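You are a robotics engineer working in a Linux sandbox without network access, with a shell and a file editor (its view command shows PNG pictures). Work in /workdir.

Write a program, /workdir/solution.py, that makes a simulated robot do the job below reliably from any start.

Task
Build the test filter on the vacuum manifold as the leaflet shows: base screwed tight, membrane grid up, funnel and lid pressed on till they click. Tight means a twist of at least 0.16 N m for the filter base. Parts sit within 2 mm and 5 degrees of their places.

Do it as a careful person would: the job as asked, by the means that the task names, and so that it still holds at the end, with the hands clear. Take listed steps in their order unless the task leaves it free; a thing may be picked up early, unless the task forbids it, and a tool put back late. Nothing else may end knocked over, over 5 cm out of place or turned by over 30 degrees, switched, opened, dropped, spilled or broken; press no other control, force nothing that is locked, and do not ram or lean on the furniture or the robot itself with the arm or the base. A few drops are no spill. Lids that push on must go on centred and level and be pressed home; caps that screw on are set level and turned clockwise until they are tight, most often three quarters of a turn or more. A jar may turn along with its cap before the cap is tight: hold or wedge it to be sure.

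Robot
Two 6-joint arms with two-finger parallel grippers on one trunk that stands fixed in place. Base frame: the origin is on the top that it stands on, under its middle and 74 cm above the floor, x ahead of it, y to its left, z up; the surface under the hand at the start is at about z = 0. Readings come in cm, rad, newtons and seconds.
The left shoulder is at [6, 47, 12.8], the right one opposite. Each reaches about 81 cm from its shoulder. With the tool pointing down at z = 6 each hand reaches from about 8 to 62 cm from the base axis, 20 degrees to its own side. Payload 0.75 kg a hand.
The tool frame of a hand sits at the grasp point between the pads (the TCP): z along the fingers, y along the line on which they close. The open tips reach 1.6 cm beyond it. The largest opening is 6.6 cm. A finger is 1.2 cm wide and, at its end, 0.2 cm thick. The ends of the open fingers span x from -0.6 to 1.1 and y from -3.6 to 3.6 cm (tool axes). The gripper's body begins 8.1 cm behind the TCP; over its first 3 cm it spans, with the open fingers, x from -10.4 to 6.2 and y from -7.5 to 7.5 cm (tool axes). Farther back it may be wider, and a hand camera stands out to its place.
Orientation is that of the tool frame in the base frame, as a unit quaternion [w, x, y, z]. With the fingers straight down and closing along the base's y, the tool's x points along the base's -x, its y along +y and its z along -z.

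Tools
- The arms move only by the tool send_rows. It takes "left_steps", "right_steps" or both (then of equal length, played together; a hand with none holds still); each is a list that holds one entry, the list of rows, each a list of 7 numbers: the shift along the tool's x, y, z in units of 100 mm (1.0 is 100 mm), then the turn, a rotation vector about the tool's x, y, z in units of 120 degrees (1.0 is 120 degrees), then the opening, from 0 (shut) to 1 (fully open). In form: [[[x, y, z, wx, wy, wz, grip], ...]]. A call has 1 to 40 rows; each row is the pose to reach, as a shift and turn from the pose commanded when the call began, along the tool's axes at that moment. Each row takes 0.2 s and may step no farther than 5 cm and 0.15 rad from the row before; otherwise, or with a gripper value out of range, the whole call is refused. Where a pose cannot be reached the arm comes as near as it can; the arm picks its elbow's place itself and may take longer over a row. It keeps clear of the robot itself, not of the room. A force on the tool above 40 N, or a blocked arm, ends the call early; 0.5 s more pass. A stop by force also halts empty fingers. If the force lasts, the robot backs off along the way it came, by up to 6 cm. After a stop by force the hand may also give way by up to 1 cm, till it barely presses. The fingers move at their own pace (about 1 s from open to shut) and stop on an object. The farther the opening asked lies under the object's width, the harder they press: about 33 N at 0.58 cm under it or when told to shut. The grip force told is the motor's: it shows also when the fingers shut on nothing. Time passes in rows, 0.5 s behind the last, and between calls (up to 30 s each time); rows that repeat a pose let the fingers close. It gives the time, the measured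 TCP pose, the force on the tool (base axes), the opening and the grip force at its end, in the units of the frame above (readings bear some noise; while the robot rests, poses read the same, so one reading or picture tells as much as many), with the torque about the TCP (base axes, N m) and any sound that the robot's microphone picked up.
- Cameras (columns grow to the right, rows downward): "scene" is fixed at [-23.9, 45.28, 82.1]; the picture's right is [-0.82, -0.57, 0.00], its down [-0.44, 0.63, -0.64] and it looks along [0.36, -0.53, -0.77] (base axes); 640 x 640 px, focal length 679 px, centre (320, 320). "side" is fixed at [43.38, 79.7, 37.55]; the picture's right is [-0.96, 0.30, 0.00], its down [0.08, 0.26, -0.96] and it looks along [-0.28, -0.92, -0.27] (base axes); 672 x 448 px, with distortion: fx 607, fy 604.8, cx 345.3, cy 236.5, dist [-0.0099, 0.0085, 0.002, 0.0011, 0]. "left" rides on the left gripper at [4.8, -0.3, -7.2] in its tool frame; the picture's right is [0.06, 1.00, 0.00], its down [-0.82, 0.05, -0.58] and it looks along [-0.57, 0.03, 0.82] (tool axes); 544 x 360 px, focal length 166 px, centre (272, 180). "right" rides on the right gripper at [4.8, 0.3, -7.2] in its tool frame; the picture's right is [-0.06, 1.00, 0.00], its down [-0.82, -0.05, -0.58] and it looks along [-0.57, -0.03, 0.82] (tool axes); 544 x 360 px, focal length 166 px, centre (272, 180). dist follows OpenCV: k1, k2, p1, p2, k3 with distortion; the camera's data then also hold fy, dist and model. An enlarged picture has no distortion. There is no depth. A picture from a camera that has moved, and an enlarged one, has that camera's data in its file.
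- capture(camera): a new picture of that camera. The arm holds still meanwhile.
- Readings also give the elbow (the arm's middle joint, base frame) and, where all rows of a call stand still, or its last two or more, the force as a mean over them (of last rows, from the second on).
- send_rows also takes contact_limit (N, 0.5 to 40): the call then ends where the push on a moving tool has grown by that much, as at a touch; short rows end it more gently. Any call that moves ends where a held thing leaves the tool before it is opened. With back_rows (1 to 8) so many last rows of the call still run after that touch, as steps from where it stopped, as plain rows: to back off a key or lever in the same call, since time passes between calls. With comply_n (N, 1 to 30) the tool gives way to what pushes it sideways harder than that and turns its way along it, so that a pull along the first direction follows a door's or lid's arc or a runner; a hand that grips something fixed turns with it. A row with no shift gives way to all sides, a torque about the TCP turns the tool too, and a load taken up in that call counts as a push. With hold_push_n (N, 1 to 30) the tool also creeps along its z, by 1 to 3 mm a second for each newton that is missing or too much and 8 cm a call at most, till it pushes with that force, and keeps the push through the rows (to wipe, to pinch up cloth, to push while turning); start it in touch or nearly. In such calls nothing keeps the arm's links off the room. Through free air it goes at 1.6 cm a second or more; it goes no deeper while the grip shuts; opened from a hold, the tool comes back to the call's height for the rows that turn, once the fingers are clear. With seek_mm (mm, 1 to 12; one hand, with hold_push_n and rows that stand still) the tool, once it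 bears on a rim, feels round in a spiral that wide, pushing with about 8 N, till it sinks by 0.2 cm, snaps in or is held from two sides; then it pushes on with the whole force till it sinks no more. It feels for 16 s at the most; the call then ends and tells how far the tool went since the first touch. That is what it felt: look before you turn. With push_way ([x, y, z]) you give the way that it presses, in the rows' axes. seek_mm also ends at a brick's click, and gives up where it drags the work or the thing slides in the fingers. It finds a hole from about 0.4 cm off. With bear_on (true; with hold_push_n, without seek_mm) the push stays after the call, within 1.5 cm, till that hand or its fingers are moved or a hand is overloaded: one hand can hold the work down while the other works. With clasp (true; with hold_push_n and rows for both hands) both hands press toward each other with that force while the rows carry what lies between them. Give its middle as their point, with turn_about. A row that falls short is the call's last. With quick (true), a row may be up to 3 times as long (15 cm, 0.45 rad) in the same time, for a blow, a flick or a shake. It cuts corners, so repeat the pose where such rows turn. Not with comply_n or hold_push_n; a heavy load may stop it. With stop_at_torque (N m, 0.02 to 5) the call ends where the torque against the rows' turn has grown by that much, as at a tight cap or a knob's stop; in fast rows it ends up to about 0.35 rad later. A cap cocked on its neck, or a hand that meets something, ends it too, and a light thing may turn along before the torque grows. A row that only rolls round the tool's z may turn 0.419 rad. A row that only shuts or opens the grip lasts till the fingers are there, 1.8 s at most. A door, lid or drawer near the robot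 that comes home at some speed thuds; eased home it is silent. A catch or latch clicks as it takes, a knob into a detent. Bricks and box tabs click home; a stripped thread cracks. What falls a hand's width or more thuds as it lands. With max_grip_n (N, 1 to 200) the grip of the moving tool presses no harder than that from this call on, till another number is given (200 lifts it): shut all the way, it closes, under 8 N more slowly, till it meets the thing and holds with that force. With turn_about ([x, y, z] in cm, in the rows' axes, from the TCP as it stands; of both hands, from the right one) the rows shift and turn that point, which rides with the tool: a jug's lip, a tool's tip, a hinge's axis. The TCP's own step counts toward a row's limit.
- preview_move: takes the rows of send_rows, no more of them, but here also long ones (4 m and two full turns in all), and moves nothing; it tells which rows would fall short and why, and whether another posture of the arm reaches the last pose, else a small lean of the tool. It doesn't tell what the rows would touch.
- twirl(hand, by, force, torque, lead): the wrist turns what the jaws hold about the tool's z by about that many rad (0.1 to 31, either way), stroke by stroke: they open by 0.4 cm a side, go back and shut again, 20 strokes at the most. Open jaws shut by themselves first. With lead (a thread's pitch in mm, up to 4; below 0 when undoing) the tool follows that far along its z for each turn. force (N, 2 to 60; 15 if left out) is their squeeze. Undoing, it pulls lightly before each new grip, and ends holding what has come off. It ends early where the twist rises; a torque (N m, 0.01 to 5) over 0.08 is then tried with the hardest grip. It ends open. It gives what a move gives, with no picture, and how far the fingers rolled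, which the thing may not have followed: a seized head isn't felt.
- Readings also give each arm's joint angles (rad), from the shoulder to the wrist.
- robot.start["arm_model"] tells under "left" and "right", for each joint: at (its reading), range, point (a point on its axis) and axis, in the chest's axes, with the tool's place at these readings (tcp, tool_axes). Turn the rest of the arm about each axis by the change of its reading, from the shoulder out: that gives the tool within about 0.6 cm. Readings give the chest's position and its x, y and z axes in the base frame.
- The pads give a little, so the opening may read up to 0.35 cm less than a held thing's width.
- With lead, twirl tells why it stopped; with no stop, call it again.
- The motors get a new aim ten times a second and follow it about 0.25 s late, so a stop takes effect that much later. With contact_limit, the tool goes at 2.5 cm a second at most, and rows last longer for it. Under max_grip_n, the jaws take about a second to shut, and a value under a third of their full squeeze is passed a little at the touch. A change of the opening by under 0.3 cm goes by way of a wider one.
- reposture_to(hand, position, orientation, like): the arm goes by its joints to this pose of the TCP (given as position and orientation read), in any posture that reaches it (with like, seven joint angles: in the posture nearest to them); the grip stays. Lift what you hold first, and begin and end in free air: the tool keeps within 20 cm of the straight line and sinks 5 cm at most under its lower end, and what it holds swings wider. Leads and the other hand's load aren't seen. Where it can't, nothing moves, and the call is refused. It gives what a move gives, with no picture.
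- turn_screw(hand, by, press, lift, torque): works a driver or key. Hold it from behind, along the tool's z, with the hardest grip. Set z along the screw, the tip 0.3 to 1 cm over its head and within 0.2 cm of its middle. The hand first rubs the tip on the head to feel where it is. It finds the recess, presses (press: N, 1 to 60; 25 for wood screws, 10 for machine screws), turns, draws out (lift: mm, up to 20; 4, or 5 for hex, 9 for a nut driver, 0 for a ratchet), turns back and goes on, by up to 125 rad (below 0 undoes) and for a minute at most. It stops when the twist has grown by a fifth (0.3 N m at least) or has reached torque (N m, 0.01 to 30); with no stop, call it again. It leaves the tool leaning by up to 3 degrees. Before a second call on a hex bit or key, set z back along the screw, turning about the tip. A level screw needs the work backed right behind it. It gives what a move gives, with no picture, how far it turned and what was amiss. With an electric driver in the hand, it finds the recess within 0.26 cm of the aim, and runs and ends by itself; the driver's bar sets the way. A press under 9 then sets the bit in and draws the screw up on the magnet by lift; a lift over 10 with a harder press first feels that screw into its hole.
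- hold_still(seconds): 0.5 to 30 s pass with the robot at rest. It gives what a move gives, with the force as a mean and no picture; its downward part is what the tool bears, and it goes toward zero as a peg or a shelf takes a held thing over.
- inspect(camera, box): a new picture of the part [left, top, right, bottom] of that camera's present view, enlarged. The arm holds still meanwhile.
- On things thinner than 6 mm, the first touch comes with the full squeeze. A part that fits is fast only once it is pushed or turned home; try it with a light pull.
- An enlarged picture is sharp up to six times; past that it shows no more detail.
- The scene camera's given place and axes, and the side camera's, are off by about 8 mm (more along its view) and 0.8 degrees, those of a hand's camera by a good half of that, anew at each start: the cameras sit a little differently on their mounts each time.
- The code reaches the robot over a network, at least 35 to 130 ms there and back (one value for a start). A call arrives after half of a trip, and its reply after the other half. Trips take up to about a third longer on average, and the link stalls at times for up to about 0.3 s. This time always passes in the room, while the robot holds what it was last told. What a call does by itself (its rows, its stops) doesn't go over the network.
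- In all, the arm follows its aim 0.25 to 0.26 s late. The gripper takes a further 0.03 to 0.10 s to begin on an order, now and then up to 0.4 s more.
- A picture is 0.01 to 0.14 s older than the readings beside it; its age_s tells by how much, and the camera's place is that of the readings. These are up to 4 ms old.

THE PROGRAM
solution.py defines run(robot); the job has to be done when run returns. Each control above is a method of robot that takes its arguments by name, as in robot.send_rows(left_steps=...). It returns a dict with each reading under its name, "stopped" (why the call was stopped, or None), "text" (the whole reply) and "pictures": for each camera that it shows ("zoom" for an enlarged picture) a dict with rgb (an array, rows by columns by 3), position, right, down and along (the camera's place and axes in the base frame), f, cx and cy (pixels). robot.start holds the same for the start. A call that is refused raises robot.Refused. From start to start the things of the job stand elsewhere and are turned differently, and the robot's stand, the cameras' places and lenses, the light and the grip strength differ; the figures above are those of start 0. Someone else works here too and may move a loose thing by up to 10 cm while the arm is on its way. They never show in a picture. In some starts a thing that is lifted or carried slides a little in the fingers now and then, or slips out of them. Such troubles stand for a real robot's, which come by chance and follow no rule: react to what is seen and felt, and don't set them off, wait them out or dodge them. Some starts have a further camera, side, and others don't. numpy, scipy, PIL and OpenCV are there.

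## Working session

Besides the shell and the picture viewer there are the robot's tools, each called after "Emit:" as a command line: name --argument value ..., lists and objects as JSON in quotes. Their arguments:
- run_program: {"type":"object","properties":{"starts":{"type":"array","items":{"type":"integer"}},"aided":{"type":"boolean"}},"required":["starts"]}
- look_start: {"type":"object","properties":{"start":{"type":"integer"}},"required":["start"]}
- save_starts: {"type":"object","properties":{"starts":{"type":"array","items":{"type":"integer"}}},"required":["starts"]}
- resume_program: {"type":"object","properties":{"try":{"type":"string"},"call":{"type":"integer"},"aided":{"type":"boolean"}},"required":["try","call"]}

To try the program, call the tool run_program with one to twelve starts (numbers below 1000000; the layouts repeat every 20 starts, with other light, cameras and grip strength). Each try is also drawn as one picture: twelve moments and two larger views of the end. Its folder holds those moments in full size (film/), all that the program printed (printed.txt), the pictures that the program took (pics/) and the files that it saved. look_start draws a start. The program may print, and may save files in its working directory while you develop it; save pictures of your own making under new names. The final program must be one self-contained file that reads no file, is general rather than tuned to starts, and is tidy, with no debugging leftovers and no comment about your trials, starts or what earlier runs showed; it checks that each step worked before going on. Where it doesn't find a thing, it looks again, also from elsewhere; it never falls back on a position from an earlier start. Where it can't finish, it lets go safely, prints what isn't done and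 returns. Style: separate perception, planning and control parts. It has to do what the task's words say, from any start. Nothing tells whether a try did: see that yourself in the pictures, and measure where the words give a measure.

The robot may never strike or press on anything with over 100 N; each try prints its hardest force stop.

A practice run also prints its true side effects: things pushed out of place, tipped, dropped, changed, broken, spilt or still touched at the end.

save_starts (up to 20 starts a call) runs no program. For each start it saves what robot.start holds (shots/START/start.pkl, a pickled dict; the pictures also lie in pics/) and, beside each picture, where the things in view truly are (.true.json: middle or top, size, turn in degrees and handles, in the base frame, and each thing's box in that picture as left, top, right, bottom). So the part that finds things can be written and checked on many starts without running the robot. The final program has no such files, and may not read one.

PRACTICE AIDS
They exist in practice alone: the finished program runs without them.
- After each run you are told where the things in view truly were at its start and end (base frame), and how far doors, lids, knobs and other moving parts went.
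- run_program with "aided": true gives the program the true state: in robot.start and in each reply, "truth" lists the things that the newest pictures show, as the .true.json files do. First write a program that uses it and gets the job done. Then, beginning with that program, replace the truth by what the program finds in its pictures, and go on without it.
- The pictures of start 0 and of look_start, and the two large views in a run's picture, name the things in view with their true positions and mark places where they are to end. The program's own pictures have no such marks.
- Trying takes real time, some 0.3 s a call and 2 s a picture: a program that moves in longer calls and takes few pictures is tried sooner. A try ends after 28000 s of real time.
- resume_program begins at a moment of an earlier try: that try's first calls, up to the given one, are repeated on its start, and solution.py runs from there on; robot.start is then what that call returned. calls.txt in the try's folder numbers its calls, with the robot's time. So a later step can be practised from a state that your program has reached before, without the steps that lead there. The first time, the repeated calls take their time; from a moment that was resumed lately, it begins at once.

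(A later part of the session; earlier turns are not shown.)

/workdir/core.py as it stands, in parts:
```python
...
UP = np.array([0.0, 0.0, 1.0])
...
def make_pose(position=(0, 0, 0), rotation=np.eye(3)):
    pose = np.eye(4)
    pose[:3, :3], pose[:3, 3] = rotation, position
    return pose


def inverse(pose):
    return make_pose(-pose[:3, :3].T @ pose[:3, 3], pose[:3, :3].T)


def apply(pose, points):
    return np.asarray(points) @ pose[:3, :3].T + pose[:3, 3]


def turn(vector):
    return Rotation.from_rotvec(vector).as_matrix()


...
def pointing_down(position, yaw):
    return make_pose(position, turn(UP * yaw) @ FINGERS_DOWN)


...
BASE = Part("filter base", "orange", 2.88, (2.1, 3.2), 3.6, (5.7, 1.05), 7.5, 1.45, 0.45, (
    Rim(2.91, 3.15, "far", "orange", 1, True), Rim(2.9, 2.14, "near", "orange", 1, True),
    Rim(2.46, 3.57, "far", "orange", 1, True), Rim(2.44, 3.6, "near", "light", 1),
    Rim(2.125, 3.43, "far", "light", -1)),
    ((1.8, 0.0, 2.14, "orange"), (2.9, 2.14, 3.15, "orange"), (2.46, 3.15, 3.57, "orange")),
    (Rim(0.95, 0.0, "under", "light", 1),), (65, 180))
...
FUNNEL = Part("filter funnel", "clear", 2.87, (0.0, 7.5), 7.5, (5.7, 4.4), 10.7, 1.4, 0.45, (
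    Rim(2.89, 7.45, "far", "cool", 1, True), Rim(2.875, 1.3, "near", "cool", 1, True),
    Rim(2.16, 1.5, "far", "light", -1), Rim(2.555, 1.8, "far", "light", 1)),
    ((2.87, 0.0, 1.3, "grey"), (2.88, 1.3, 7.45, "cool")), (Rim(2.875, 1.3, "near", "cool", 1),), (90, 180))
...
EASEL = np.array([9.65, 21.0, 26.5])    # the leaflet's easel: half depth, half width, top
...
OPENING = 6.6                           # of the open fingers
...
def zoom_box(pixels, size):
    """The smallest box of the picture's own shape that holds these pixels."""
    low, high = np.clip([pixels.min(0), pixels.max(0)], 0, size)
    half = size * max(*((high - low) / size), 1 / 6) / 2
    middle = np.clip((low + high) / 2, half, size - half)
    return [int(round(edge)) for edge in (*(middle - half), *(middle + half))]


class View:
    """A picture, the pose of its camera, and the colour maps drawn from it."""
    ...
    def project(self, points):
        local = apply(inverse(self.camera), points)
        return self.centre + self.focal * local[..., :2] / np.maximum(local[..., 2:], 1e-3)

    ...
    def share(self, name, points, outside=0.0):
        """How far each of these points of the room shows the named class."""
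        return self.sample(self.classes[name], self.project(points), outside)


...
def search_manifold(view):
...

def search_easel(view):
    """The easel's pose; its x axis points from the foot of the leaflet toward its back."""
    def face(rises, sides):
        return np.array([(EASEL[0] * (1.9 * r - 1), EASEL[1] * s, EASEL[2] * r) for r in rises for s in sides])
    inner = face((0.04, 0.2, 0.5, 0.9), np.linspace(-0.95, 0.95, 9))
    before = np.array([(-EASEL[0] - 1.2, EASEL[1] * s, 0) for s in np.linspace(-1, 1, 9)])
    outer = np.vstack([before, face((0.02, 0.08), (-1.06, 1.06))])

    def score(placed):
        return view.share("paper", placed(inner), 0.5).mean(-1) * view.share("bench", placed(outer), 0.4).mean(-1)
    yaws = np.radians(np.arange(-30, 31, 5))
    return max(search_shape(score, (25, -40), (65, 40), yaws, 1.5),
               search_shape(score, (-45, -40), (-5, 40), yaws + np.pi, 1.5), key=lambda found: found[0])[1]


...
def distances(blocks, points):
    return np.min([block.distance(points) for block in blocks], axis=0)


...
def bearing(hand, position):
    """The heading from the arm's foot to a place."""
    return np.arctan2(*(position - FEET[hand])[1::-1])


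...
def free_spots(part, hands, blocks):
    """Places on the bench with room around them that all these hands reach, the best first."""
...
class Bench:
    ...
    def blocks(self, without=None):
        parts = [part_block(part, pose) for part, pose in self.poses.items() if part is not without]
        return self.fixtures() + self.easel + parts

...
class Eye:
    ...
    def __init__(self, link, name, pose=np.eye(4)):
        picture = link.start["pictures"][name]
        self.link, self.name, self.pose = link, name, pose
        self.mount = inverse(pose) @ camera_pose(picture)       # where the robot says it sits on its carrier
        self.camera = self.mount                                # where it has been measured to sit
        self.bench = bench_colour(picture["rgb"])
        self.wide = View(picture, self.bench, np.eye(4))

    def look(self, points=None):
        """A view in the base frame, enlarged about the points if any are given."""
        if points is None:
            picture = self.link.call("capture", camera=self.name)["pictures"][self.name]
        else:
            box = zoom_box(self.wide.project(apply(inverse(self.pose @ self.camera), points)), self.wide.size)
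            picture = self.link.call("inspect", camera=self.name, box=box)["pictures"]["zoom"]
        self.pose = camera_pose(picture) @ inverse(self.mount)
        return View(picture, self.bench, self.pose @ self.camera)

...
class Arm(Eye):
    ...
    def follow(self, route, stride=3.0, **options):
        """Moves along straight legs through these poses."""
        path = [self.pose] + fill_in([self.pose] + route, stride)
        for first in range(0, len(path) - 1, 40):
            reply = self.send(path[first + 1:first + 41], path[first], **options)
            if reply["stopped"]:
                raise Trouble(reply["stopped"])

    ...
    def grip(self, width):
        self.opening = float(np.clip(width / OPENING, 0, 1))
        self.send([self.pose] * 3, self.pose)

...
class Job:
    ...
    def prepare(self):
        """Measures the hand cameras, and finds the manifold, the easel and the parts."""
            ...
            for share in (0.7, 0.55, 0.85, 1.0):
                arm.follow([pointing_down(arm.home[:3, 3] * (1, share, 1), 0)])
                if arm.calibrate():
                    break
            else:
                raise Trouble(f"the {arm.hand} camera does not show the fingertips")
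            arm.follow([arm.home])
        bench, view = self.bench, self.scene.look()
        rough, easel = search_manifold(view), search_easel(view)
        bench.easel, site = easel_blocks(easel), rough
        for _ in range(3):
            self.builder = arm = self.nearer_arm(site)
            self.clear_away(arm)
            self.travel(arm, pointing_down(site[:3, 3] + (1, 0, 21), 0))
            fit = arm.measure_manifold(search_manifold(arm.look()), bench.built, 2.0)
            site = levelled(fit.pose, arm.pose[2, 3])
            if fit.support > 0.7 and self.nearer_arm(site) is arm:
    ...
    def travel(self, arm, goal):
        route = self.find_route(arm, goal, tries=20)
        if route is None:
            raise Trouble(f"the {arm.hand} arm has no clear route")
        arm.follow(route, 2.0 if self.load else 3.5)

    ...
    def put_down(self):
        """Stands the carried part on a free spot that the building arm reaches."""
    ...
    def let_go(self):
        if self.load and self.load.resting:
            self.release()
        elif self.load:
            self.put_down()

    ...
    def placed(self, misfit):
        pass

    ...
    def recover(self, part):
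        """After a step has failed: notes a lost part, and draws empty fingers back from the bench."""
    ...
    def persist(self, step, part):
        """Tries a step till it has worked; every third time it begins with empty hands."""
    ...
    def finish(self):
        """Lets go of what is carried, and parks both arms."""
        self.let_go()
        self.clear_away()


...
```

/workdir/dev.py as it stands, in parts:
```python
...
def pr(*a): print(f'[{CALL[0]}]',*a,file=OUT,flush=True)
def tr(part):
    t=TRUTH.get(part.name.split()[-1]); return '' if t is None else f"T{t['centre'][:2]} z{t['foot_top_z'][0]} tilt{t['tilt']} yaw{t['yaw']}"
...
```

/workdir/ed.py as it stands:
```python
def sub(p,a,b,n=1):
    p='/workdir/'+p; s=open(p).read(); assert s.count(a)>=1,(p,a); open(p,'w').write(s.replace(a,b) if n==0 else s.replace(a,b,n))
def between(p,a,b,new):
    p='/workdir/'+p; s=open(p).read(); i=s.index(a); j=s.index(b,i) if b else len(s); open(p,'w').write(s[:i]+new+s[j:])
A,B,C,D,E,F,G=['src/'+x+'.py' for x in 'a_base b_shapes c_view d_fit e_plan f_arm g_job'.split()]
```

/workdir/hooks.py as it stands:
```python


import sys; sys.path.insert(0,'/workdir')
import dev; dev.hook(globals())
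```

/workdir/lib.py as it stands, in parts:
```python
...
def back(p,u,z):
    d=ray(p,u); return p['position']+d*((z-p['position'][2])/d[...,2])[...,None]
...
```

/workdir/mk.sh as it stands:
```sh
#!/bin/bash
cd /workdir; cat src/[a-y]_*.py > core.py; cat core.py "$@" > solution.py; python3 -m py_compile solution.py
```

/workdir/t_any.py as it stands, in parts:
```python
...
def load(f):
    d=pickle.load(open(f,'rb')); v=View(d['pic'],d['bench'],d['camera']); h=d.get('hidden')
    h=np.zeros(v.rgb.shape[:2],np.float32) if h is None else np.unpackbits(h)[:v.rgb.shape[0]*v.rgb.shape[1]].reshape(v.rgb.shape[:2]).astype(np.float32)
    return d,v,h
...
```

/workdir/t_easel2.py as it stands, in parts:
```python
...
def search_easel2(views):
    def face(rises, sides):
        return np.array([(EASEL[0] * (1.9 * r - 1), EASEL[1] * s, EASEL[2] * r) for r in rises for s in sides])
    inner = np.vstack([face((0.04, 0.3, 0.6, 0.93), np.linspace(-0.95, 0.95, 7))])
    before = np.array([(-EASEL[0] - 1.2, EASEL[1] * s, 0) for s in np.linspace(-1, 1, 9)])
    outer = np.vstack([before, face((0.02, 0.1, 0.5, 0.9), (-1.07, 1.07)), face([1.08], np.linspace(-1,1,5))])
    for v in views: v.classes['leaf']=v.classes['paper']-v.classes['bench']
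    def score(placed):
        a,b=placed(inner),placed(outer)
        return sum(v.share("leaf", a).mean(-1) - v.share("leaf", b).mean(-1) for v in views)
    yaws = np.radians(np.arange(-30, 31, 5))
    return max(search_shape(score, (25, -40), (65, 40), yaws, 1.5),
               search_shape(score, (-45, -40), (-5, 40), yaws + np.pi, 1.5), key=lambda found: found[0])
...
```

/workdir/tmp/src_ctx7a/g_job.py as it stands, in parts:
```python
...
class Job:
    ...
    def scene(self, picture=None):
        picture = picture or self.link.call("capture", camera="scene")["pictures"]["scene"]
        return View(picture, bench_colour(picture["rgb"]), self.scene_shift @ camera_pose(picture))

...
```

```bash
cd /workdir; python3 - <<'E'
from ed import *
between(C,'def search_easel(view):','    yaws = np.radians(np.arange(-30','''def search_easel(views):
    """The easel's pose; its x axis points from the foot of the leaflet toward its back."""
    def face(rises, sides):
        return np.array([(EASEL[0] * (1.9 * r - 1), EASEL[1] * s, EASEL[2] * r) for r in rises for s in sides])
    inner = face((0.04, 0.3, 0.6, 0.93), np.linspace(-0.95, 0.95, 7))
    before = np.array([(-EASEL[0] - 1.2, EASEL[1] * s, 0) for s in np.linspace(-1, 1, 9)])
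    outer = np.vstack([before, face((0.02, 0.1, 0.5, 0.9), (-1.07, 1.07)), face([1.08], np.linspace(-1, 1, 5))])

    def leaflet(points):        # what an arm hides counts neither for it nor against it
        return sum(view.share("paper", points) - view.share("bench", points) for view in views).mean(-1)

    def score(placed):
        return leaflet(placed(inner)) - leaflet(placed(outer))
''')
sub(G,'search_manifold(view), search_easel(view)','search_manifold(view), search_easel([self.scene.first, view])')
sub(F,'''        self.wide = View(picture, self.bench, np.eye(4))
''','''        self.first = View(picture, self.bench)
''')
sub(F,'''            box = zoom_box(self.wide.project(apply(inverse(self.pose @ self.camera), points)), self.wide.size)
''','''            pixels = self.first.project(apply(self.first.camera @ inverse(self.pose @ self.camera), points))
            box = zoom_box(pixels, self.first.size)
''')
E
./mk.sh hooks.py; grep -an "no clear route" runs/030_start109/log.txt; n=$(grep -an "no clear route" runs/030_start109/log.txt | head -1 | cut -d: -f1); sed -n "$((n-32)),$((n+12))p" runs/030_start109/log.txt | cut -c1-200
```

```text
360:[313] !!! go_over the left arm has no clear route
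[285]    settle 6 err mm [-0.2 -0.4  1.9] deg 0.5
[286]       . l 1 [7.97, -7.88, 2.83] [-0.4, 19.5, -0.9] [-0.2, 0.04, 0.02] 4.03
[287]       . l 1 [8.03, -7.92, 2.65] [-0.7, 5.0, 1.7] [0.26, 0.03, 0.03] 4.03
[288]       . l 1 [8.04, -8.09, 2.23] [-0.1, -5.2, 2.5] [0.22, -0.09, 0.01] 4.03
[289]       . l 1 [8.04, -8.1, 1.92] [-0.6, -5.3, 3.6] [0.25, -0.05, -0.01] 4.03
[290]       . l 1 [8.0, -8.04, 1.72] [0.1, -17.0, 12.5] [0.21, -0.09, 0.0] 4.03
[291]       . l 1 [8.0, -8.07, 1.72] [0.5, -4.1, 8.7] [-0.06, -0.11, -0.03] 4.03
[292]       . l 1 [8.0, -8.06, 1.73] [0.0, -8.4, 11.0] [0.25, -0.2, 0.0] 4.03
[293]       . l 1 [7.99, -8.07, 1.69] [1.4, -15.8, 15.6] [0.26, -0.23, 0.06] 4.03
[294]       . l 1 [7.99, -8.09, 1.69] [1.3, -9.2, 14.9] [0.26, -0.12, 0.05] 4.03
[294]    settle 9 err mm [ 0.3 -0.8 11.5] deg 0.9
[294] release
[295]       . l 3 [6.95, -7.9, 1.63] [-3.4, 7.0, 13.3] [-0.11, -0.39, 0.24] 6.44
[296]       . l 1 [6.95, -7.87, 1.64] [-2.7, 12.8, 6.8] [-0.26, -0.21, 0.09] 6.5
[297]       . l 1 [7.0, -7.86, 1.65] [-1.7, 12.3, 2.4] [-0.21, 0.02, -0.07] 6.53
[298]       . l 1 [7.5, -7.79, 1.64] [-0.8, 5.8, 0.5] [-0.07, 0.05, -0.04] 6.55
[299]       . l 1 [7.46, -7.85, 1.89] [0.5, 3.2, 1.1] [0.16, -0.06, -0.01] 6.55
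[300]       . l 1 [7.03, -7.88, 1.87] [0.2, 1.2, 0.9] [0.04, -0.05, 0.02] 6.55
[301]       . l 1 [7.02, -7.71, 1.87] [-0.1, 11.8, -2.8] [-0.24, -0.07, -0.01] 6.55
[302]       . l 1 [6.88, -7.87, 2.17] [1.1, -9.7, 0.5] [0.22, 0.06, 0.04] 6.55
[303]       . l 1 [6.79, -7.85, 2.22] [-0.3, -18.8, -0.9] [0.24, -0.05, 0.01] 6.55
[304]       . l 1 [6.76, -7.7, 2.13] [-0.3, 0.2, -4.0] [-0.25, -0.05, 0.0] 6.55
[305]       . l 1 [6.8, -7.8, 2.46] [-0.9, -8.0, -3.8] [0.15, 0.02, 0.05] 6.55
[306]       . l 1 [7.0, -7.97, 2.96] [-0.8, 0.9, -6.2] [-0.22, 0.01, 0.06] 6.55
[307]       . l 1 [6.99, -8.05, 3.74] [-0.5, -23.3, -0.8] [0.28, -0.07, 0.02] 6.55
[307]    settle 12 err mm [ 0.4 -1.5  1.3] deg 0.3
[309]    f080_ring_identify sup 0.95 n 149 pos [  9.77 -16.21   0.08] d [-0.08 -0.16  0.08] tilt [ 0.2 -0.7] T[10.2, -17.2] z0.0 tilt0 yaw62.0
[310]    f081_lid_identify sup 0.83 n 115 pos [9.55 6.32 0.  ] d [ 0.05 -0.03  0.  ] tilt [-0.2  0.4] T[9.9, 5.3] z0.0 tilt0 yaw-101.0
[311]    f082_disc_identify sup 0.80 n 59 pos [ 7.24 -6.31  0.01] d [-0.16 -0.06  0.01] tilt [-0.1  0.2] T[7.6, -7.4] z0.0 tilt0 yaw38.0
[312]    f083_ring_identify sup 0.19 n 30 pos [ 7.25 -6.29  0.  ] d [-0.15 -0.04  0.  ] tilt [ 0.2 -0.4] T[10.2, -17.2] z0.0 tilt0 yaw62.0
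[312] seen scene True 5 {'ring': [9.8, -16.2], 'lid': [9.6, 6.3], 'funnel': [17.9, 32.1], 'disc': [7.2, -6.3]}
[313]       . r 3 [20.98, -42.2, 29.81] [0.5, -0.6, 0.5] [-0.04, -0.03, 0.01] 6.59
[313] !!! go_over the left arm has no clear route
[313] recover
[314]       . l 3 [7.04, -8.03, 3.87] [-0.4, -17.5, -1.0] [0.19, -0.01, 0.02] 6.55
[315]       . l 1 [7.04, -7.91, 3.96] [-0.3, 1.1, -5.6] [-0.25, -0.03, -0.02] 6.55
[316]       . l 1 [7.06, -8.06, 4.71] [0.7, 2.3, -4.9] [-0.26, 0.0, 0.02] 6.55
[317]       . l 1 [7.05, -8.02, 5.09] [-0.2, 1.5, -5.6] [-0.25, -0.05, -0.01] 6.55
[318]       . l 1 [7.04, -8.0, 5.48] [-0.3, 1.5, -5.5] [-0.27, -0.03, 0.0] 6.55
[319]       . l 1 [7.15, -8.04, 6.0] [1.6, -14.9, -1.5] [0.13, 0.06, 0.03] 6.55
[320]       . l 1 [7.14, -7.95, 6.38] [0.5, 0.8, -5.5] [-0.25, 0.03, -0.06] 6.55
[320]    settle 6 err mm [ 1.   0.8 -4.9] deg 0.3
[321]       . l 1 [7.12, -8.08, 10.2] [-0.6, 6.4, -4.4] [-0.17, 0.03, -0.02] 6.55
[323]    f084_ring_identify sup 0.94 n 147 pos [ 10.51 -17.86  -0.05] d [-0.04 -0.06 -0.05] tilt [-0.1 -3.7] T[10.2, -17.2] z0.0 tilt0 yaw62.0
[324]    f085_disc_identify sup 0.95 n 70 pos [ 8.59 -7.87 -0.23] d [ 0.14  0.13 -0.23] tilt [ 1.2 -0.9] T[7.6, -7.4] z0.0 tilt0 yaw38.0
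```

```bash
cd /workdir; cat exp6.py | head -40; cat > exp9.py <<'E'

import sys; sys.path.insert(0,"/workdir")
import dev
def run(robot):
    """practice only: drop base and funnel from a height, then get a level hold again"""
    job = Job(robot); job.prepare(); rng = np.random.default_rng(int(abs(robot.start['pictures']['scene']['position'][0])*100))
    for part in (BASE, FUNNEL):
        try:
            job.persist(job.take, part)
            arm = job.load.arm
            spots = free_spots(part, {arm.hand}, job.bench.blocks())
            spots = [s for s in spots if distances(job.bench.blocks(), s) > 9] or spots
            spot = spots[rng.integers(min(30, len(spots)))]
            job.travel(arm, pointing_down(spot + UP * 14, bearing(arm.hand, spot)))
            arm.follow([arm.pose @ make_pose(rotation=turn((0, rng.choice([-0.5,-0.7]), 0)))])
            arm.grip(OPENING); dev.pr('DROPPED', part.name, spot)
            arm.follow([pointing_down(spot + UP * 18, bearing(arm.hand, spot))])
            job.recover(part)
            job.persist(job.take, part)
            dev.pr('RETAKEN', part.name, dev.tr(part)); print('retaken', part.name)
            job.put_down()
        except Trouble as t:
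            print('FAILED', part.name, t); job.let_go()
    job.finish()
E
./mk.sh exp9.py hooks.py
```

```text
import sys; sys.path.insert(0,"/workdir")
def _exp():
    import dev,pickle
    def build(job):
        job.prepare(); rng=np.random.default_rng(int(abs(dev.TRUTH['lid']['yaw'])))
        for part in (LID,RING,DISC,BASE,FUNNEL):
            for rep in range(3):
                try:
                    job.pick_up(part); arm=job.load.arm
                    spot=free_spots(part,{arm.hand},job.bench.blocks())[0]
                    job.go_over(arm,part,spot,[job.load.hold],4)
                    h=min(rng.uniform(14,24),ceiling(arm.hand,spot))-arm.pose[2,3]; p=arm.pose; d=rng.normal(size=2); d=np.r_[d/np.linalg.norm(d),0]
                    if rep%2==0: path=[raised(p,z) for z in np.arange(2,h,2)]; k=len(path)-2
                    else:
                        path=[make_pose(-d*4*z/h)@raised(p,z) for z in np.linspace(1,h,10)]; path+=[make_pose(d*2*i)@path[-1] for i in(1,2,3,4)]; k=len(path)-4
                    st=arm.steps(path,p)
                    for r in st[arm.hand+'_steps'][0][k:]: r[6]=1.0
                    arm.opening=1.0; arm.note(job.link.call('send_rows',**st)); job.load=None; job.bench.loose.append(part)
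                    arm.send([arm.pose]*8,arm.pose); v=arm.look(); job.scene(); t=dev.TRUTH[part.name.split()[-1]]
                    dev.pr('EXP',part.name,rep,'h %.0f'%arm.pose[2,3],'from',spot[:2],'to',t['centre'],'tilt',t['tilt'])
                    job.bench.spots[part]=np.r_[t['centre'][:2],0]
                    if t['tilt']>10:
                        dev.pr(t); job.bench.loose.remove(part); break
                except Trouble as e: dev.pr('EXP trouble',part.name,e); job.recover(part)
    Job.build=build
_exp()
```

Emit:
run_program --starts '[0,3,4,8,9,11]' --aided true

```text
start 0: the program ran to its end; ended at 645 s after 652 calls; force stops 0; side effects: none; picture: runs/031_start0/film.png
truly, at the start (base frame, cm): support disc middle [31.2, 22.0, 0.5], turned 89.0 degrees; membrane ring middle [16.1, -36.8, 0.5], turned -167.0 degrees; filter base middle [28.6, -19.3, 1.8], turned 140.0 degrees; filter funnel middle [28.5, 1.0, 3.8], turned 145.0 degrees; vented lid middle [10.1, 32.0, 1.3], turned 159.0 degrees; leaflet middle [51.2, -4.2, 13.3], turned -89.0 degrees
truly, at the end (base frame, cm): support disc middle [31.2, 22.0, 0.5], turned 89.0 degrees; membrane ring middle [16.1, -36.8, 0.5], turned -167.0 degrees; filter base middle [40.7, -23.1, 2.9], turned 20.0 degrees; filter funnel middle [31.3, -3.7, 3.8], turned 139.0 degrees; vented lid middle [10.1, 32.0, 1.3], turned 159.0 degrees
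filter base: neither arm gets at it
filter base: it was not found on the bench
filter base: neither arm gets at it
filter base: it was not found on the bench
filter base: neither arm gets at it
filter base: neither arm gets at it
filter base: neither arm gets at it
filter base: it was not found on the bench
filter base: neither arm gets at it
FAILED filter base the filter base could not be fitted
retaken filter funnel

start 3: the program ran to its end; ended at 806 s after 1058 calls; force stops 0; side effects: none; picture: runs/031_start3/film.png
truly, at the start (base frame, cm): support disc middle [30.8, 11.8, 0.5], turned 0.0 degrees; membrane ring middle [12.6, -25.7, 0.5], turned 63.0 degrees; filter base middle [29.6, -10.3, 1.8], turned -116.0 degrees; filter funnel middle [9.5, 32.3, 3.8], turned 40.0 degrees; vented lid middle [0.6, 20.4, 1.3], turned -17.0 degrees; leaflet middle [48.9, -1.4, 13.3], turned -89.0 degrees
truly, at the end (base frame, cm): support disc middle [30.8, 11.8, 0.5], turned 0.0 degrees; membrane ring middle [12.6, -25.7, 0.5], turned 63.0 degrees; filter base middle [22.5, 23.5, 1.8], turned -3.0 degrees; filter funnel middle [31.9, 21.4, 3.8], turned -153.0 degrees; vented lid middle [0.6, 20.4, 1.3], turned -17.0 degrees
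retaken filter base
filter funnel: stopped in row 4 (left hand): the held thing left the tool; the commanded pose is now the measured one
filter funnel: the building arm gets no level hold on it
retaken filter funnel

start 4: the program ran to its end; ended at 638 s after 781 calls; force stops 0; side effects: none; picture: runs/031_start4/film.png
truly, at the start (base frame, cm): support disc middle [24.1, 39.6, 0.5], turned -73.0 degrees; membrane ring middle [5.7, -9.3, 0.5], turned 128.0 degrees; filter base middle [20.1, -17.1, 1.8], turned -146.0 degrees; filter funnel middle [9.1, 12.6, 3.8], turned 50.0 degrees; vented lid middle [16.2, 28.8, 1.3], turned 50.0 degrees; leaflet middle [41.8, -1.8, 13.3], turned -88.0 degrees
truly, at the end (base frame, cm): support disc middle [24.1, 39.6, 0.5], turned -73.0 degrees; membrane ring middle [5.7, -9.3, 0.5], turned 128.0 degrees; filter base middle [27.9, 29.6, 1.8], turned 84.0 degrees; filter funnel middle [20.7, 20.7, 3.8], turned -107.0 degrees; vented lid middle [16.2, 28.8, 1.3], turned 50.0 degrees
retaken filter base
filter funnel: the building arm gets no level hold on it
retaken filter funnel

start 8: the program ran to its end; ended at 1202 s after 1501 calls; force stops 0; side effects: test funnel on the floor; picture: runs/031_start8/film.png
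truly, at the start (base frame, cm): support disc middle [7.1, -10.0, 0.5], turned 51.0 degrees; membrane ring middle [18.5, -21.1, 0.5], turned 75.0 degrees; filter base middle [29.5, -31.5, 1.8], turned -149.0 degrees; filter funnel middle [21.9, 22.3, 3.8], turned 18.0 degrees; vented lid middle [9.5, 14.9, 1.3], turned -28.0 degrees; leaflet middle [39.1, 2.0, 13.3], turned -88.0 degrees
truly, at the end (base frame, cm): support disc middle [7.1, -10.0, 0.5], turned 51.0 degrees; membrane ring middle [18.5, -21.1, 0.5], turned 75.0 degrees; filter base middle [27.7, -27.7, 1.8], turned 71.0 degrees; filter funnel middle [-29.7, 39.7, -71.1], turned 133.0 degrees; vented lid middle [9.5, 14.9, 1.3], turned -28.0 degrees; leaflet middle [39.1, 2.0, 13.3], turned -88.0 degrees
filter base: it is not seen clearly
filter base: something is in the way
retaken filter base
filter funnel: the building arm gets no level hold on it
filter funnel: stopped in row 8 (right hand): the held thing left the tool; the commanded pose is now the measured one
filter funnel: stopped in row 12 (right hand): the held thing left the tool; the commanded pose is now the measured one
filter funnel: it was not found on the bench
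filter funnel: it was not found on the bench
DEV ABORT

start 9: the program ran to its end; ended at 336 s after 447 calls; force stops 0; side effects: none; picture: runs/031_start9/film.png
truly, at the start (base frame, cm): support disc middle [9.4, -5.5, 0.5], turned -36.0 degrees; membrane ring middle [10.2, -17.2, 0.5], turned 62.0 degrees; filter base middle [2.4, -29.6, 1.8], turned -68.0 degrees; filter funnel middle [16.0, 29.9, 3.8], turned 58.0 degrees; vented lid middle [9.9, 5.3, 1.3], turned -101.0 degrees; leaflet middle [42.8, -15.9, 13.3], turned -90.0 degrees
truly, at the end (base frame, cm): support disc middle [9.4, -5.5, 0.5], turned -36.0 degrees; membrane ring middle [10.2, -17.2, 0.5], turned 62.0 degrees; filter base middle [23.9, -22.6, 1.8], turned -105.0 degrees; filter funnel middle [14.8, -27.8, 3.8], turned 43.0 degrees; vented lid middle [9.9, 5.3, 1.3], turned -101.0 degrees; leaflet middle [42.8, -15.9, 13.3], turned -90.0 degrees
filter base: it is not seen clearly
retaken filter base
retaken filter funnel

start 11: the program ran to its end; ended at 1085 s after 1501 calls; force stops 0; side effects: none; picture: runs/031_start11/film.png
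truly, at the start (base frame, cm): support disc middle [2.9, 24.9, 0.5], turned -144.0 degrees; membrane ring middle [15.5, -18.4, 0.5], turned -47.0 degrees; filter base middle [33.1, -4.1, 1.8], turned 162.0 degrees; filter funnel middle [3.4, 12.0, 3.8], turned 160.0 degrees; vented lid middle [17.8, 36.9, 1.3], turned 104.0 degrees; leaflet middle [50.1, 8.3, 13.3], turned -88.0 degrees
truly, at the end (base frame, cm): support disc middle [2.9, 24.9, 0.5], turned -144.0 degrees; membrane ring middle [15.5, -18.4, 0.5], turned -47.0 degrees; filter base middle [30.6, 14.7, 1.8], turned 48.0 degrees; filter funnel middle [13.0, 27.2, 2.9], turned 151.0 degrees; vented lid middle [17.8, 36.9, 1.3], turned 104.0 degrees; leaflet middle [50.1, 8.3, 13.3], turned -88.0 degrees
retaken filter base
filter funnel: it is not seen clearly
filter funnel: the building arm gets no level hold on it
filter funnel: the building arm gets no level hold on it
filter funnel: the building arm gets no level hold on it
DEV ABORT
```

```bash
cd /workdir; for s in 0 3 4; do echo "== $s"; W=190 ./lg runs/031_start$s 'DROPPED|RETAKEN|_any|over |grasp' | head -70; done
```

```text
== 0
[22]    f008_base_any sup 0.72 n 77 mid [ 27.88 -18.27   1.94] tilt 1 T[28.6, -19.3] z0.0 tilt0 yaw140.0
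[30]    f015_base_any sup 0.73 n 78 mid [ 27.88 -18.28   1.93] tilt 1 T[28.6, -19.3] z0.0 tilt0 yaw140.0
[38] over right [ 28.04 -18.52  -0.13] yaw 52 lean 0 2 calls
[43] grasp
[70] DROPPED filter base [ 30. -20.   0.]
[85]    f031_base_any sup 0.58 n 105 mid [ 41.1  -21.55   1.75] tilt 2 T[40.7, -23.1] z-0.7 tilt139 yaw20.0
[93]    f038_base_any sup 0.37 n 66 mid [ 40.59 -21.97   2.48] tilt 63 T[40.7, -23.1] z-0.7 tilt139 yaw20.0
[94] over right [ 41.15 -21.54  -0.11] None 0 calls
[102]    f045_base_any sup 0.36 n 64 mid [ 40.59 -21.97   2.48] tilt 63 T[40.7, -23.1] z-0.7 tilt139 yaw20.0
[112]    f052_base_any sup 0.38 n 68 mid [ 40.58 -21.97   2.48] tilt 63 T[40.7, -23.1] z-0.7 tilt139 yaw20.0
[139]    f061_base_any sup 0.35 n 65 mid [ 40.56 -21.77   1.45] tilt 3 T[40.7, -23.1] z-0.7 tilt139 yaw20.0
[192]    f088_base_any sup 0.38 n 69 mid [ 40.58 -21.97   2.48] tilt 63 T[40.7, -23.1] z-0.7 tilt139 yaw20.0
[206]    f094_base_any sup 0.62 n 35 mid [ 41.13 -21.8    2.64] tilt 65 T[40.7, -23.1] z-0.7 tilt139 yaw20.0
[207] over right [ 42.31 -22.94   1.89] None 0 calls
[215]    f101_base_any sup 0.36 n 66 mid [ 40.37 -22.62   2.31] tilt 65 T[40.7, -23.1] z-0.7 tilt139 yaw20.0
[225]    f108_base_any sup 0.38 n 68 mid [ 40.6  -21.99   2.46] tilt 63 T[40.7, -23.1] z-0.7 tilt139 yaw20.0
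[239]    f114_base_any sup 0.54 n 38 mid [ 41.41 -21.12   2.56] tilt 64 T[40.7, -23.1] z-0.7 tilt139 yaw20.0
[254]    f119_base_any sup 0.33 n 60 mid [ 40.82 -21.76   2.41] tilt 62 T[40.7, -23.1] z-0.7 tilt139 yaw20.0
[288]    f133_base_any sup 0.52 n 94 mid [ 41.5  -21.47   2.38] tilt 60 T[40.7, -23.1] z-0.7 tilt139 yaw20.0
[309]    f148_base_any sup 0.38 n 68 mid [ 40.6  -21.99   2.46] tilt 63 T[40.7, -23.1] z-0.7 tilt139 yaw20.0
[323]    f154_base_any sup 0.64 n 34 mid [ 41.17 -21.79   2.67] tilt 66 T[40.7, -23.1] z-0.7 tilt139 yaw20.0
[324] over right [ 42.36 -22.93   1.93] None 0 calls
[332]    f161_base_any sup 0.36 n 65 mid [ 40.59 -21.98   2.47] tilt 63 T[40.7, -23.1] z-0.7 tilt139 yaw20.0
[342]    f168_base_any sup 0.38 n 68 mid [ 40.59 -21.99   2.46] tilt 63 T[40.7, -23.1] z-0.7 tilt139 yaw20.0
[357]    f175_base_any sup 0.61 n 33 mid [ 41.16 -21.81   2.63] tilt 65 T[40.7, -23.1] z-0.7 tilt139 yaw20.0
[358] over right [ 42.34 -22.95   1.88] None 0 calls
[366]    f182_base_any sup 0.36 n 65 mid [ 40.6  -21.99   2.47] tilt 63 T[40.7, -23.1] z-0.7 tilt139 yaw20.0
[376]    f189_base_any sup 0.38 n 68 mid [ 40.6  -21.99   2.45] tilt 63 T[40.7, -23.1] z-0.7 tilt139 yaw20.0
[391]    f196_base_any sup 0.63 n 34 mid [ 41.16 -21.82   2.66] tilt 66 T[40.7, -23.1] z-0.7 tilt139 yaw20.0
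[392] over right [ 42.34 -22.96   1.92] None 0 calls
[400]    f203_base_any sup 0.36 n 65 mid [ 40.6  -21.99   2.46] tilt 63 T[40.7, -23.1] z-0.7 tilt139 yaw20.0
[410]    f210_base_any sup 0.38 n 68 mid [ 40.6  -21.99   2.45] tilt 63 T[40.7, -23.1] z-0.7 tilt139 yaw20.0
[425]    f217_base_any sup 0.58 n 38 mid [ 41.46 -21.1    2.54] tilt 64 T[40.7, -23.1] z-0.7 tilt139 yaw20.0
[440]    f222_base_any sup 0.35 n 65 mid [ 40.54 -21.79   1.45] tilt 3 T[40.7, -23.1] z-0.7 tilt139 yaw20.0
[474]    f236_base_any sup 0.51 n 93 mid [ 41.6 -21.6   2.4] tilt 61 T[40.7, -23.1] z-0.7 tilt139 yaw20.0
[495]    f251_base_any sup 0.37 n 67 mid [ 40.6  -21.99   2.45] tilt 63 T[40.7, -23.1] z-0.7 tilt139 yaw20.0
[509]    f257_base_any sup 0.62 n 35 mid [ 41.14 -21.8    2.65] tilt 66 T[40.7, -23.1] z-0.7 tilt139 yaw20.0
[510] over right [ 42.32 -22.94   1.92] None 0 calls
[516]    f262_funnel_any sup 0.73 n 194 mid [28.06  1.49  3.51] tilt 0 T[28.5, 1.0] z0.0 tilt0 yaw145.0
[521] over right [28.38  1.17 -0.89] yaw 65 lean 0 2 calls
[525] grasp
[566] CALL    ['heard: thud'] [28.83, -21.06, 14.91] [5.6, 6.6, 1.3] [-0.25, 0.21, 0.0] 6.6
[566] DROPPED filter funnel [ 29. -21.   0.]
[589]    f283_funnel_any sup 0.87 n 159 mid [ 31.41 -17.3    3.54] tilt 0 T[31.9, -18.0] z0.0 tilt0 yaw127.0
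[592] over right [ 31.63 -17.61  -0.59] yaw 49 lean 0 2 calls
[597] grasp
[620] RETAKEN filter funnel T[31.9, -18.0] z1.5 tilt1 yaw127.0
[620] put_down
[622] over right [31. -3.  0.] yaw 60 lean 0 2 calls
[652] END real 654 cpu 138
== 3
[21]    f007_base_any sup 0.39 n 75 mid [30.37 -9.38  1.85] tilt 2 T[29.6, -10.3] z0.0 tilt0 yaw-116.0
[42] over right [30.43 -9.41  0.04] yaw 57 lean 0 2 calls
[47] grasp
[71] put_down
[73] over right [31.  0.  0.] yaw 62 lean 0 2 calls
[110]    f035_base_any sup 0.66 n 126 mid [31.52  0.98  2.02] tilt 1 T[31.0, -0.1] z0.0 tilt0 yaw-111.0
[115] over left [31.61  0.8   0.03] yaw -61 lean 0 4 calls
[119] grasp
[146] CALL    ['heard: thud'] [25.79, 26.02, 14.86] [0.7, 0.8, -0.5] [-0.1, -0.05, 0.0] 6.58
[146] DROPPED filter base [26. 26.  0.]
[161]    f045_base_any sup 0.98 n 125 mid [23.58 23.56  2.78] tilt 63 T[23.5, 22.7] z-1.9 tilt65 yaw-117.0
[169]    f052_base_any sup 0.58 n 111 mid [23.91 23.46  2.48] tilt 64 T[23.5, 22.7] z-1.9 tilt65 yaw-117.0
[172] over left [25.18 23.38  1.97] yaw -186 lean 32 2 calls
[180]    f059_base_any sup 0.98 n 122 mid [24.21 23.69  2.56] tilt 64 T[23.5, 22.7] z-1.9 tilt65 yaw-117.0
[181] grasp
[212] put_down
[214] over left [26. 22.  0.] yaw -51 lean 31 2 calls
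[245] over left [26.2  21.63 -0.39] yaw -51 lean 0 2 calls
[250] grasp
[273] RETAKEN filter base T[26.0, 21.3] z2.0 tilt0 yaw-1.0
[273] put_down
[275] over left [23. 24.  0.] yaw -54 lean 0 2 calls
[307] over left [ 9.92 32.87 -0.08] yaw -74 lean 0 2 calls
[311]    f083_funnel_any sup 0.85 n 215 mid [10.13 33.21  3.64] tilt 2 T[9.5, 32.3] z0.0 tilt0 yaw40.0
[312] grasp
[339] DROPPED filter funnel [11. 28.  0.]
[355]    f093_funnel_any sup 0.98 n 173 mid [10.42 30.21  2.8 ] tilt 89 T[9.9, 29.1] z-1.0 tilt90 yaw13.0
[362]    f099_funnel_any sup 0.97 n 179 mid [10.39 29.65  2.82] tilt 90 T[9.9, 29.1] z-1.0 tilt90 yaw13.0
[365] over left [11.25 26.01  2.81] yaw -76 lean 90 2 calls
[369]    f102_funnel_any sup 0.98 n 176 mid [10.63 30.05  2.69] tilt 88 T[9.9, 29.1] z-1.0 tilt90 yaw13.0
[370] grasp
[393] put_down
[395] over left [12. 22.  0.] yaw -77 lean 2 2 calls
[425]    f113_funnel_any sup 0.43 n 79 mid [11.76 21.97  2.8 ] tilt 90 T[11.2, 21.4] z-1.1 tilt90 yaw11.0
[428] over left [12.89 18.38  2.46] yaw -76 lean 90 2 calls
[434]    f118_funnel_any sup 0.96 n 173 mid [11.93 22.32  2.7 ] tilt 89 T[11.2, 21.4] z-1.1 tilt90 yaw11.0
[435] grasp
[462] put_down
[464] over left [12. 25.  0.] yaw -75 lean 3 2 calls
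[497]    f129_funnel_any sup 0.39 n 72 mid [11.62 24.75  2.72] tilt 90 T[11.1, 24.2] z-1.0 tilt90 yaw13.0
[500] over left [12.94 21.27  2.46] yaw -75 lean 90 2 calls
[504]    f132_funnel_any sup 0.98 n 176 mid [11.77 25.13  2.68] tilt 89 T[11.1, 24.2] z-1.0 tilt90 yaw13.0
[505] grasp
[531] put_down
[533] CALL   STOP stopped in row 4 (left hand): the held thing left the tool; the commanded pose is now the measured one  [11.24, 28.17, 7.1] [-0.8, 7.6, 1.4] [0.24, 0.1, 0.06] 0.03
[533] !!! go_over stopped in row 4 (left hand): the held thing left the tool; the commanded pose is now the measured one
[546]    f140_funnel_any sup 0.96 n 164 mid [ 9.34 24.41  2.56] tilt 89 T[8.6, 23.6] z-0.6 tilt90 yaw13.0
[552]    f145_funnel_any sup 0.79 n 146 mid [ 9.11 24.16  2.84] tilt 90 T[8.6, 23.6] z-0.6 tilt90 yaw13.0
[555] over left [ 9.98 20.51  2.83] yaw -81 lean 90 2 calls
[561]    f150_funnel_any sup 0.98 n 176 mid [ 9.46 24.54  2.6 ] tilt 89 T[8.6, 23.6] z-0.6 tilt90 yaw13.0
[562] grasp
[587] put_down
[589] over left [12. 28.  0.] yaw -72 lean 2 2 calls
[620]    f161_funnel_any sup 0.50 n 92 mid [11.78 27.97  2.85] tilt 90 T[11.3, 27.4] z-0.6 tilt90 yaw15.0
[623] over left [13.14 24.4   2.48] yaw -72 lean 90 2 calls
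[627]    f164_funnel_any sup 1.00 n 180 mid [11.98 28.27  2.64] tilt 89 T[11.3, 27.4] z-0.6 tilt90 yaw15.0
[628] grasp
[655] put_down
[657] over left [32.  3.  0.] yaw -74 lean 2 2 calls
[694] over left [33.14 -0.63  2.47] yaw -75 lean 90 2 calls
[699]    f177_funnel_any sup 0.99 n 179 mid [32.01  3.22  2.63] tilt 89 T[31.6, 2.4] z-0.6 tilt90 yaw14.0
[700] grasp
[730] put_down
[732] over left [ 9. 29.  0.] yaw -81 lean 2 2 calls
[764]    f188_funnel_any sup 0.23 n 42 mid [ 8.4  28.89  2.99] tilt 90 T[8.1, 28.2] z-0.6 tilt90 yaw6.0
[767] over left [ 9.41 25.12  2.45] yaw -81 lean 90 2 calls
[771]    f191_funnel_any sup 0.93 n 168 mid [ 8.89 29.16  2.61] tilt 89 T[8.1, 28.2] z-0.6 tilt90 yaw6.0
[772] grasp
[798] put_down
[800] over left [14. 30.  0.] yaw -65 lean 2 2 calls
== 4
[43] over right [ 20.15 -16.6    0.01] yaw 65 lean 0 4 calls
[48] grasp
[77] put_down
[79] over right [28. -1.  0.] yaw 184 lean 0 2 calls
[115]    f039_base_any sup 0.71 n 135 mid [27.96 -0.75  1.93] tilt 1 T[28.1, -1.0] z0.0 tilt0 yaw-26.0
[120] over left [28.02 -0.68  0.  ] yaw -170 lean 0 4 calls
[124] grasp
[154] CALL    ['heard: thud'] [31.91, 28.94, 14.44] [-3.1, 1.8, -1.7] [-0.1, -0.22, 0.0] 6.62
[154] DROPPED filter base [32. 29.  0.]
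[170]    f050_base_any sup 0.91 n 126 mid [27.25 30.18  2.18] tilt 180 T[27.0, 29.8] z0.0 tilt180 yaw53.0
[177]    f056_base_any sup 0.66 n 104 mid [26.86 29.77  1.75] tilt 179 T[27.0, 29.8] z0.0 tilt180 yaw53.0
[180] over left [26.87 29.73  3.55] yaw 20 lean 140 2 calls
[186]    f061_base_any sup 0.91 n 126 mid [26.99 30.5   1.89] tilt 178 T[27.0, 29.8] z0.0 tilt180 yaw53.0
[187] grasp
[209] put_down
[211] over left [27. 27.  0.] yaw -119 lean 52 2 calls
[240]    f072_base_any sup 0.94 n 170 mid [27.64 27.67  2.47] tilt 64 T[27.8, 27.7] z-1.8 tilt65 yaw10.0
[243] over left [28.43 29.08  1.69] yaw 66 lean 20 2 calls
[246]    f074_base_any sup 0.91 n 101 mid [28.68 27.94  2.84] tilt 66 T[27.8, 27.7] z-1.8 tilt65 yaw10.0
[247] grasp
[279] put_down
[281] over left [30. 28.  0.] yaw 37 lean 20 2 calls
[313] over left [29.87 27.55 -0.01] yaw -84 lean 0 2 calls
[317] grasp
[340] RETAKEN filter base T[30.2, 27.6] z1.8 tilt0 yaw6.0
[340] put_down
[342] over left [28. 30.  0.] yaw -8 lean 0 2 calls
[369]    f097_funnel_any sup 0.80 n 211 mid [ 9.18 12.89  3.73] tilt 0 T[9.1, 12.6] z0.0 tilt0 yaw50.0
[374] over left [ 9.27 13.08 -0.39] yaw -84 lean 0 2 calls
[378] grasp
[405] CALL    ['heard: thud'] [10.09, 18.73, 14.61] [0.9, -1.0, -0.9] [-0.08, -0.02, 0.01] 6.59
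[405] DROPPED filter funnel [10. 19.  0.]
[423]    f112_funnel_any sup 0.98 n 178 mid [10.56 19.5   2.7 ] tilt 89 T[10.0, 19.0] z-1.2 tilt90 yaw5.0
[430]    f118_funnel_any sup 0.88 n 162 mid [10.   19.15  2.94] tilt 91 T[10.0, 19.0] z-1.2 tilt90 yaw5.0
[433] over left [10.31 15.41  3.  ] yaw -82 lean 90 2 calls
[440]    f124_funnel_any sup 0.93 n 167 mid [10.55 19.42  2.69] tilt 89 T[10.0, 19.0] z-1.2 tilt90 yaw5.0
[441] grasp
[465] put_down
[467] over left [ 8. 20.  0.] yaw -86 lean 3 2 calls
[499]    f134_funnel_any sup 0.93 n 172 mid [ 7.4  19.78  3.07] tilt 91 T[7.4, 19.7] z-1.2 tilt90 yaw2.0
[502] over left [ 7.52 16.03  3.13] yaw -87 lean 90 2 calls
[507]    f138_funnel_any sup 1.00 n 180 mid [ 7.99 20.1   2.7 ] tilt 89 T[7.4, 19.7] z-1.2 tilt90 yaw2.0
[508] grasp
[534] put_down
[536] over left [ 8. 23.  0.] yaw -70 lean 3 2 calls
[567]    f148_funnel_any sup 0.94 n 173 mid [ 7.32 22.71  2.95] tilt 91 T[7.3, 22.6] z-1.2 tilt90 yaw18.0
[571] over left [ 8.44 19.13  3.  ] yaw -70 lean 90 3 calls
[577]    f153_funnel_any sup 0.98 n 176 mid [ 7.93 23.01  2.72] tilt 90 T[7.3, 22.6] z-1.2 tilt90 yaw18.0
[578] grasp
[603] put_down
[605] over left [24. 21.  0.] yaw -40 lean 3 2 calls
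[637]    f163_funnel_any sup 0.85 n 157 mid [23.92 20.97  2.67] tilt 90 T[23.9, 20.7] z-1.1 tilt90 yaw47.0
[640] over left [26.67 18.42  2.69] yaw -219 lean 50 2 calls
[645]    f167_funnel_any sup 0.96 n 165 mid [24.07 21.    2.67] tilt 90 T[23.9, 20.7] z-1.1 tilt90 yaw47.0
[646] grasp
[675] put_down
[677] over left [11. 20.  0.] yaw -65 lean 51 2 calls
[711]    f175_funnel_any sup 0.17 n 31 mid [13.74 12.65  3.6 ] tilt 178 T[10.9, 19.7] z0.0 tilt0 yaw-97.0
[719]    f182_funnel_any sup 0.69 n 183 mid [10.97 19.88  3.72] tilt 1 T[10.9, 19.7] z0.0 tilt0 yaw-97.0
[722] over left [10.95 19.85 -0.05] yaw -80 lean 0 2 calls
[729]    f188_funnel_any sup 0.85 n 217 mid [11.43 20.08  3.62] tilt 1 T[10.9, 19.7] z0.0 tilt0 yaw-97.0
[730] grasp
[755] RETAKEN filter funnel T[10.9, 19.7] z1.6 tilt0 yaw-97.0
[755] put_down
[757] over left [21. 21.  0.] yaw -90 lean 1 2 calls
[781] END real 613 cpu 78
```

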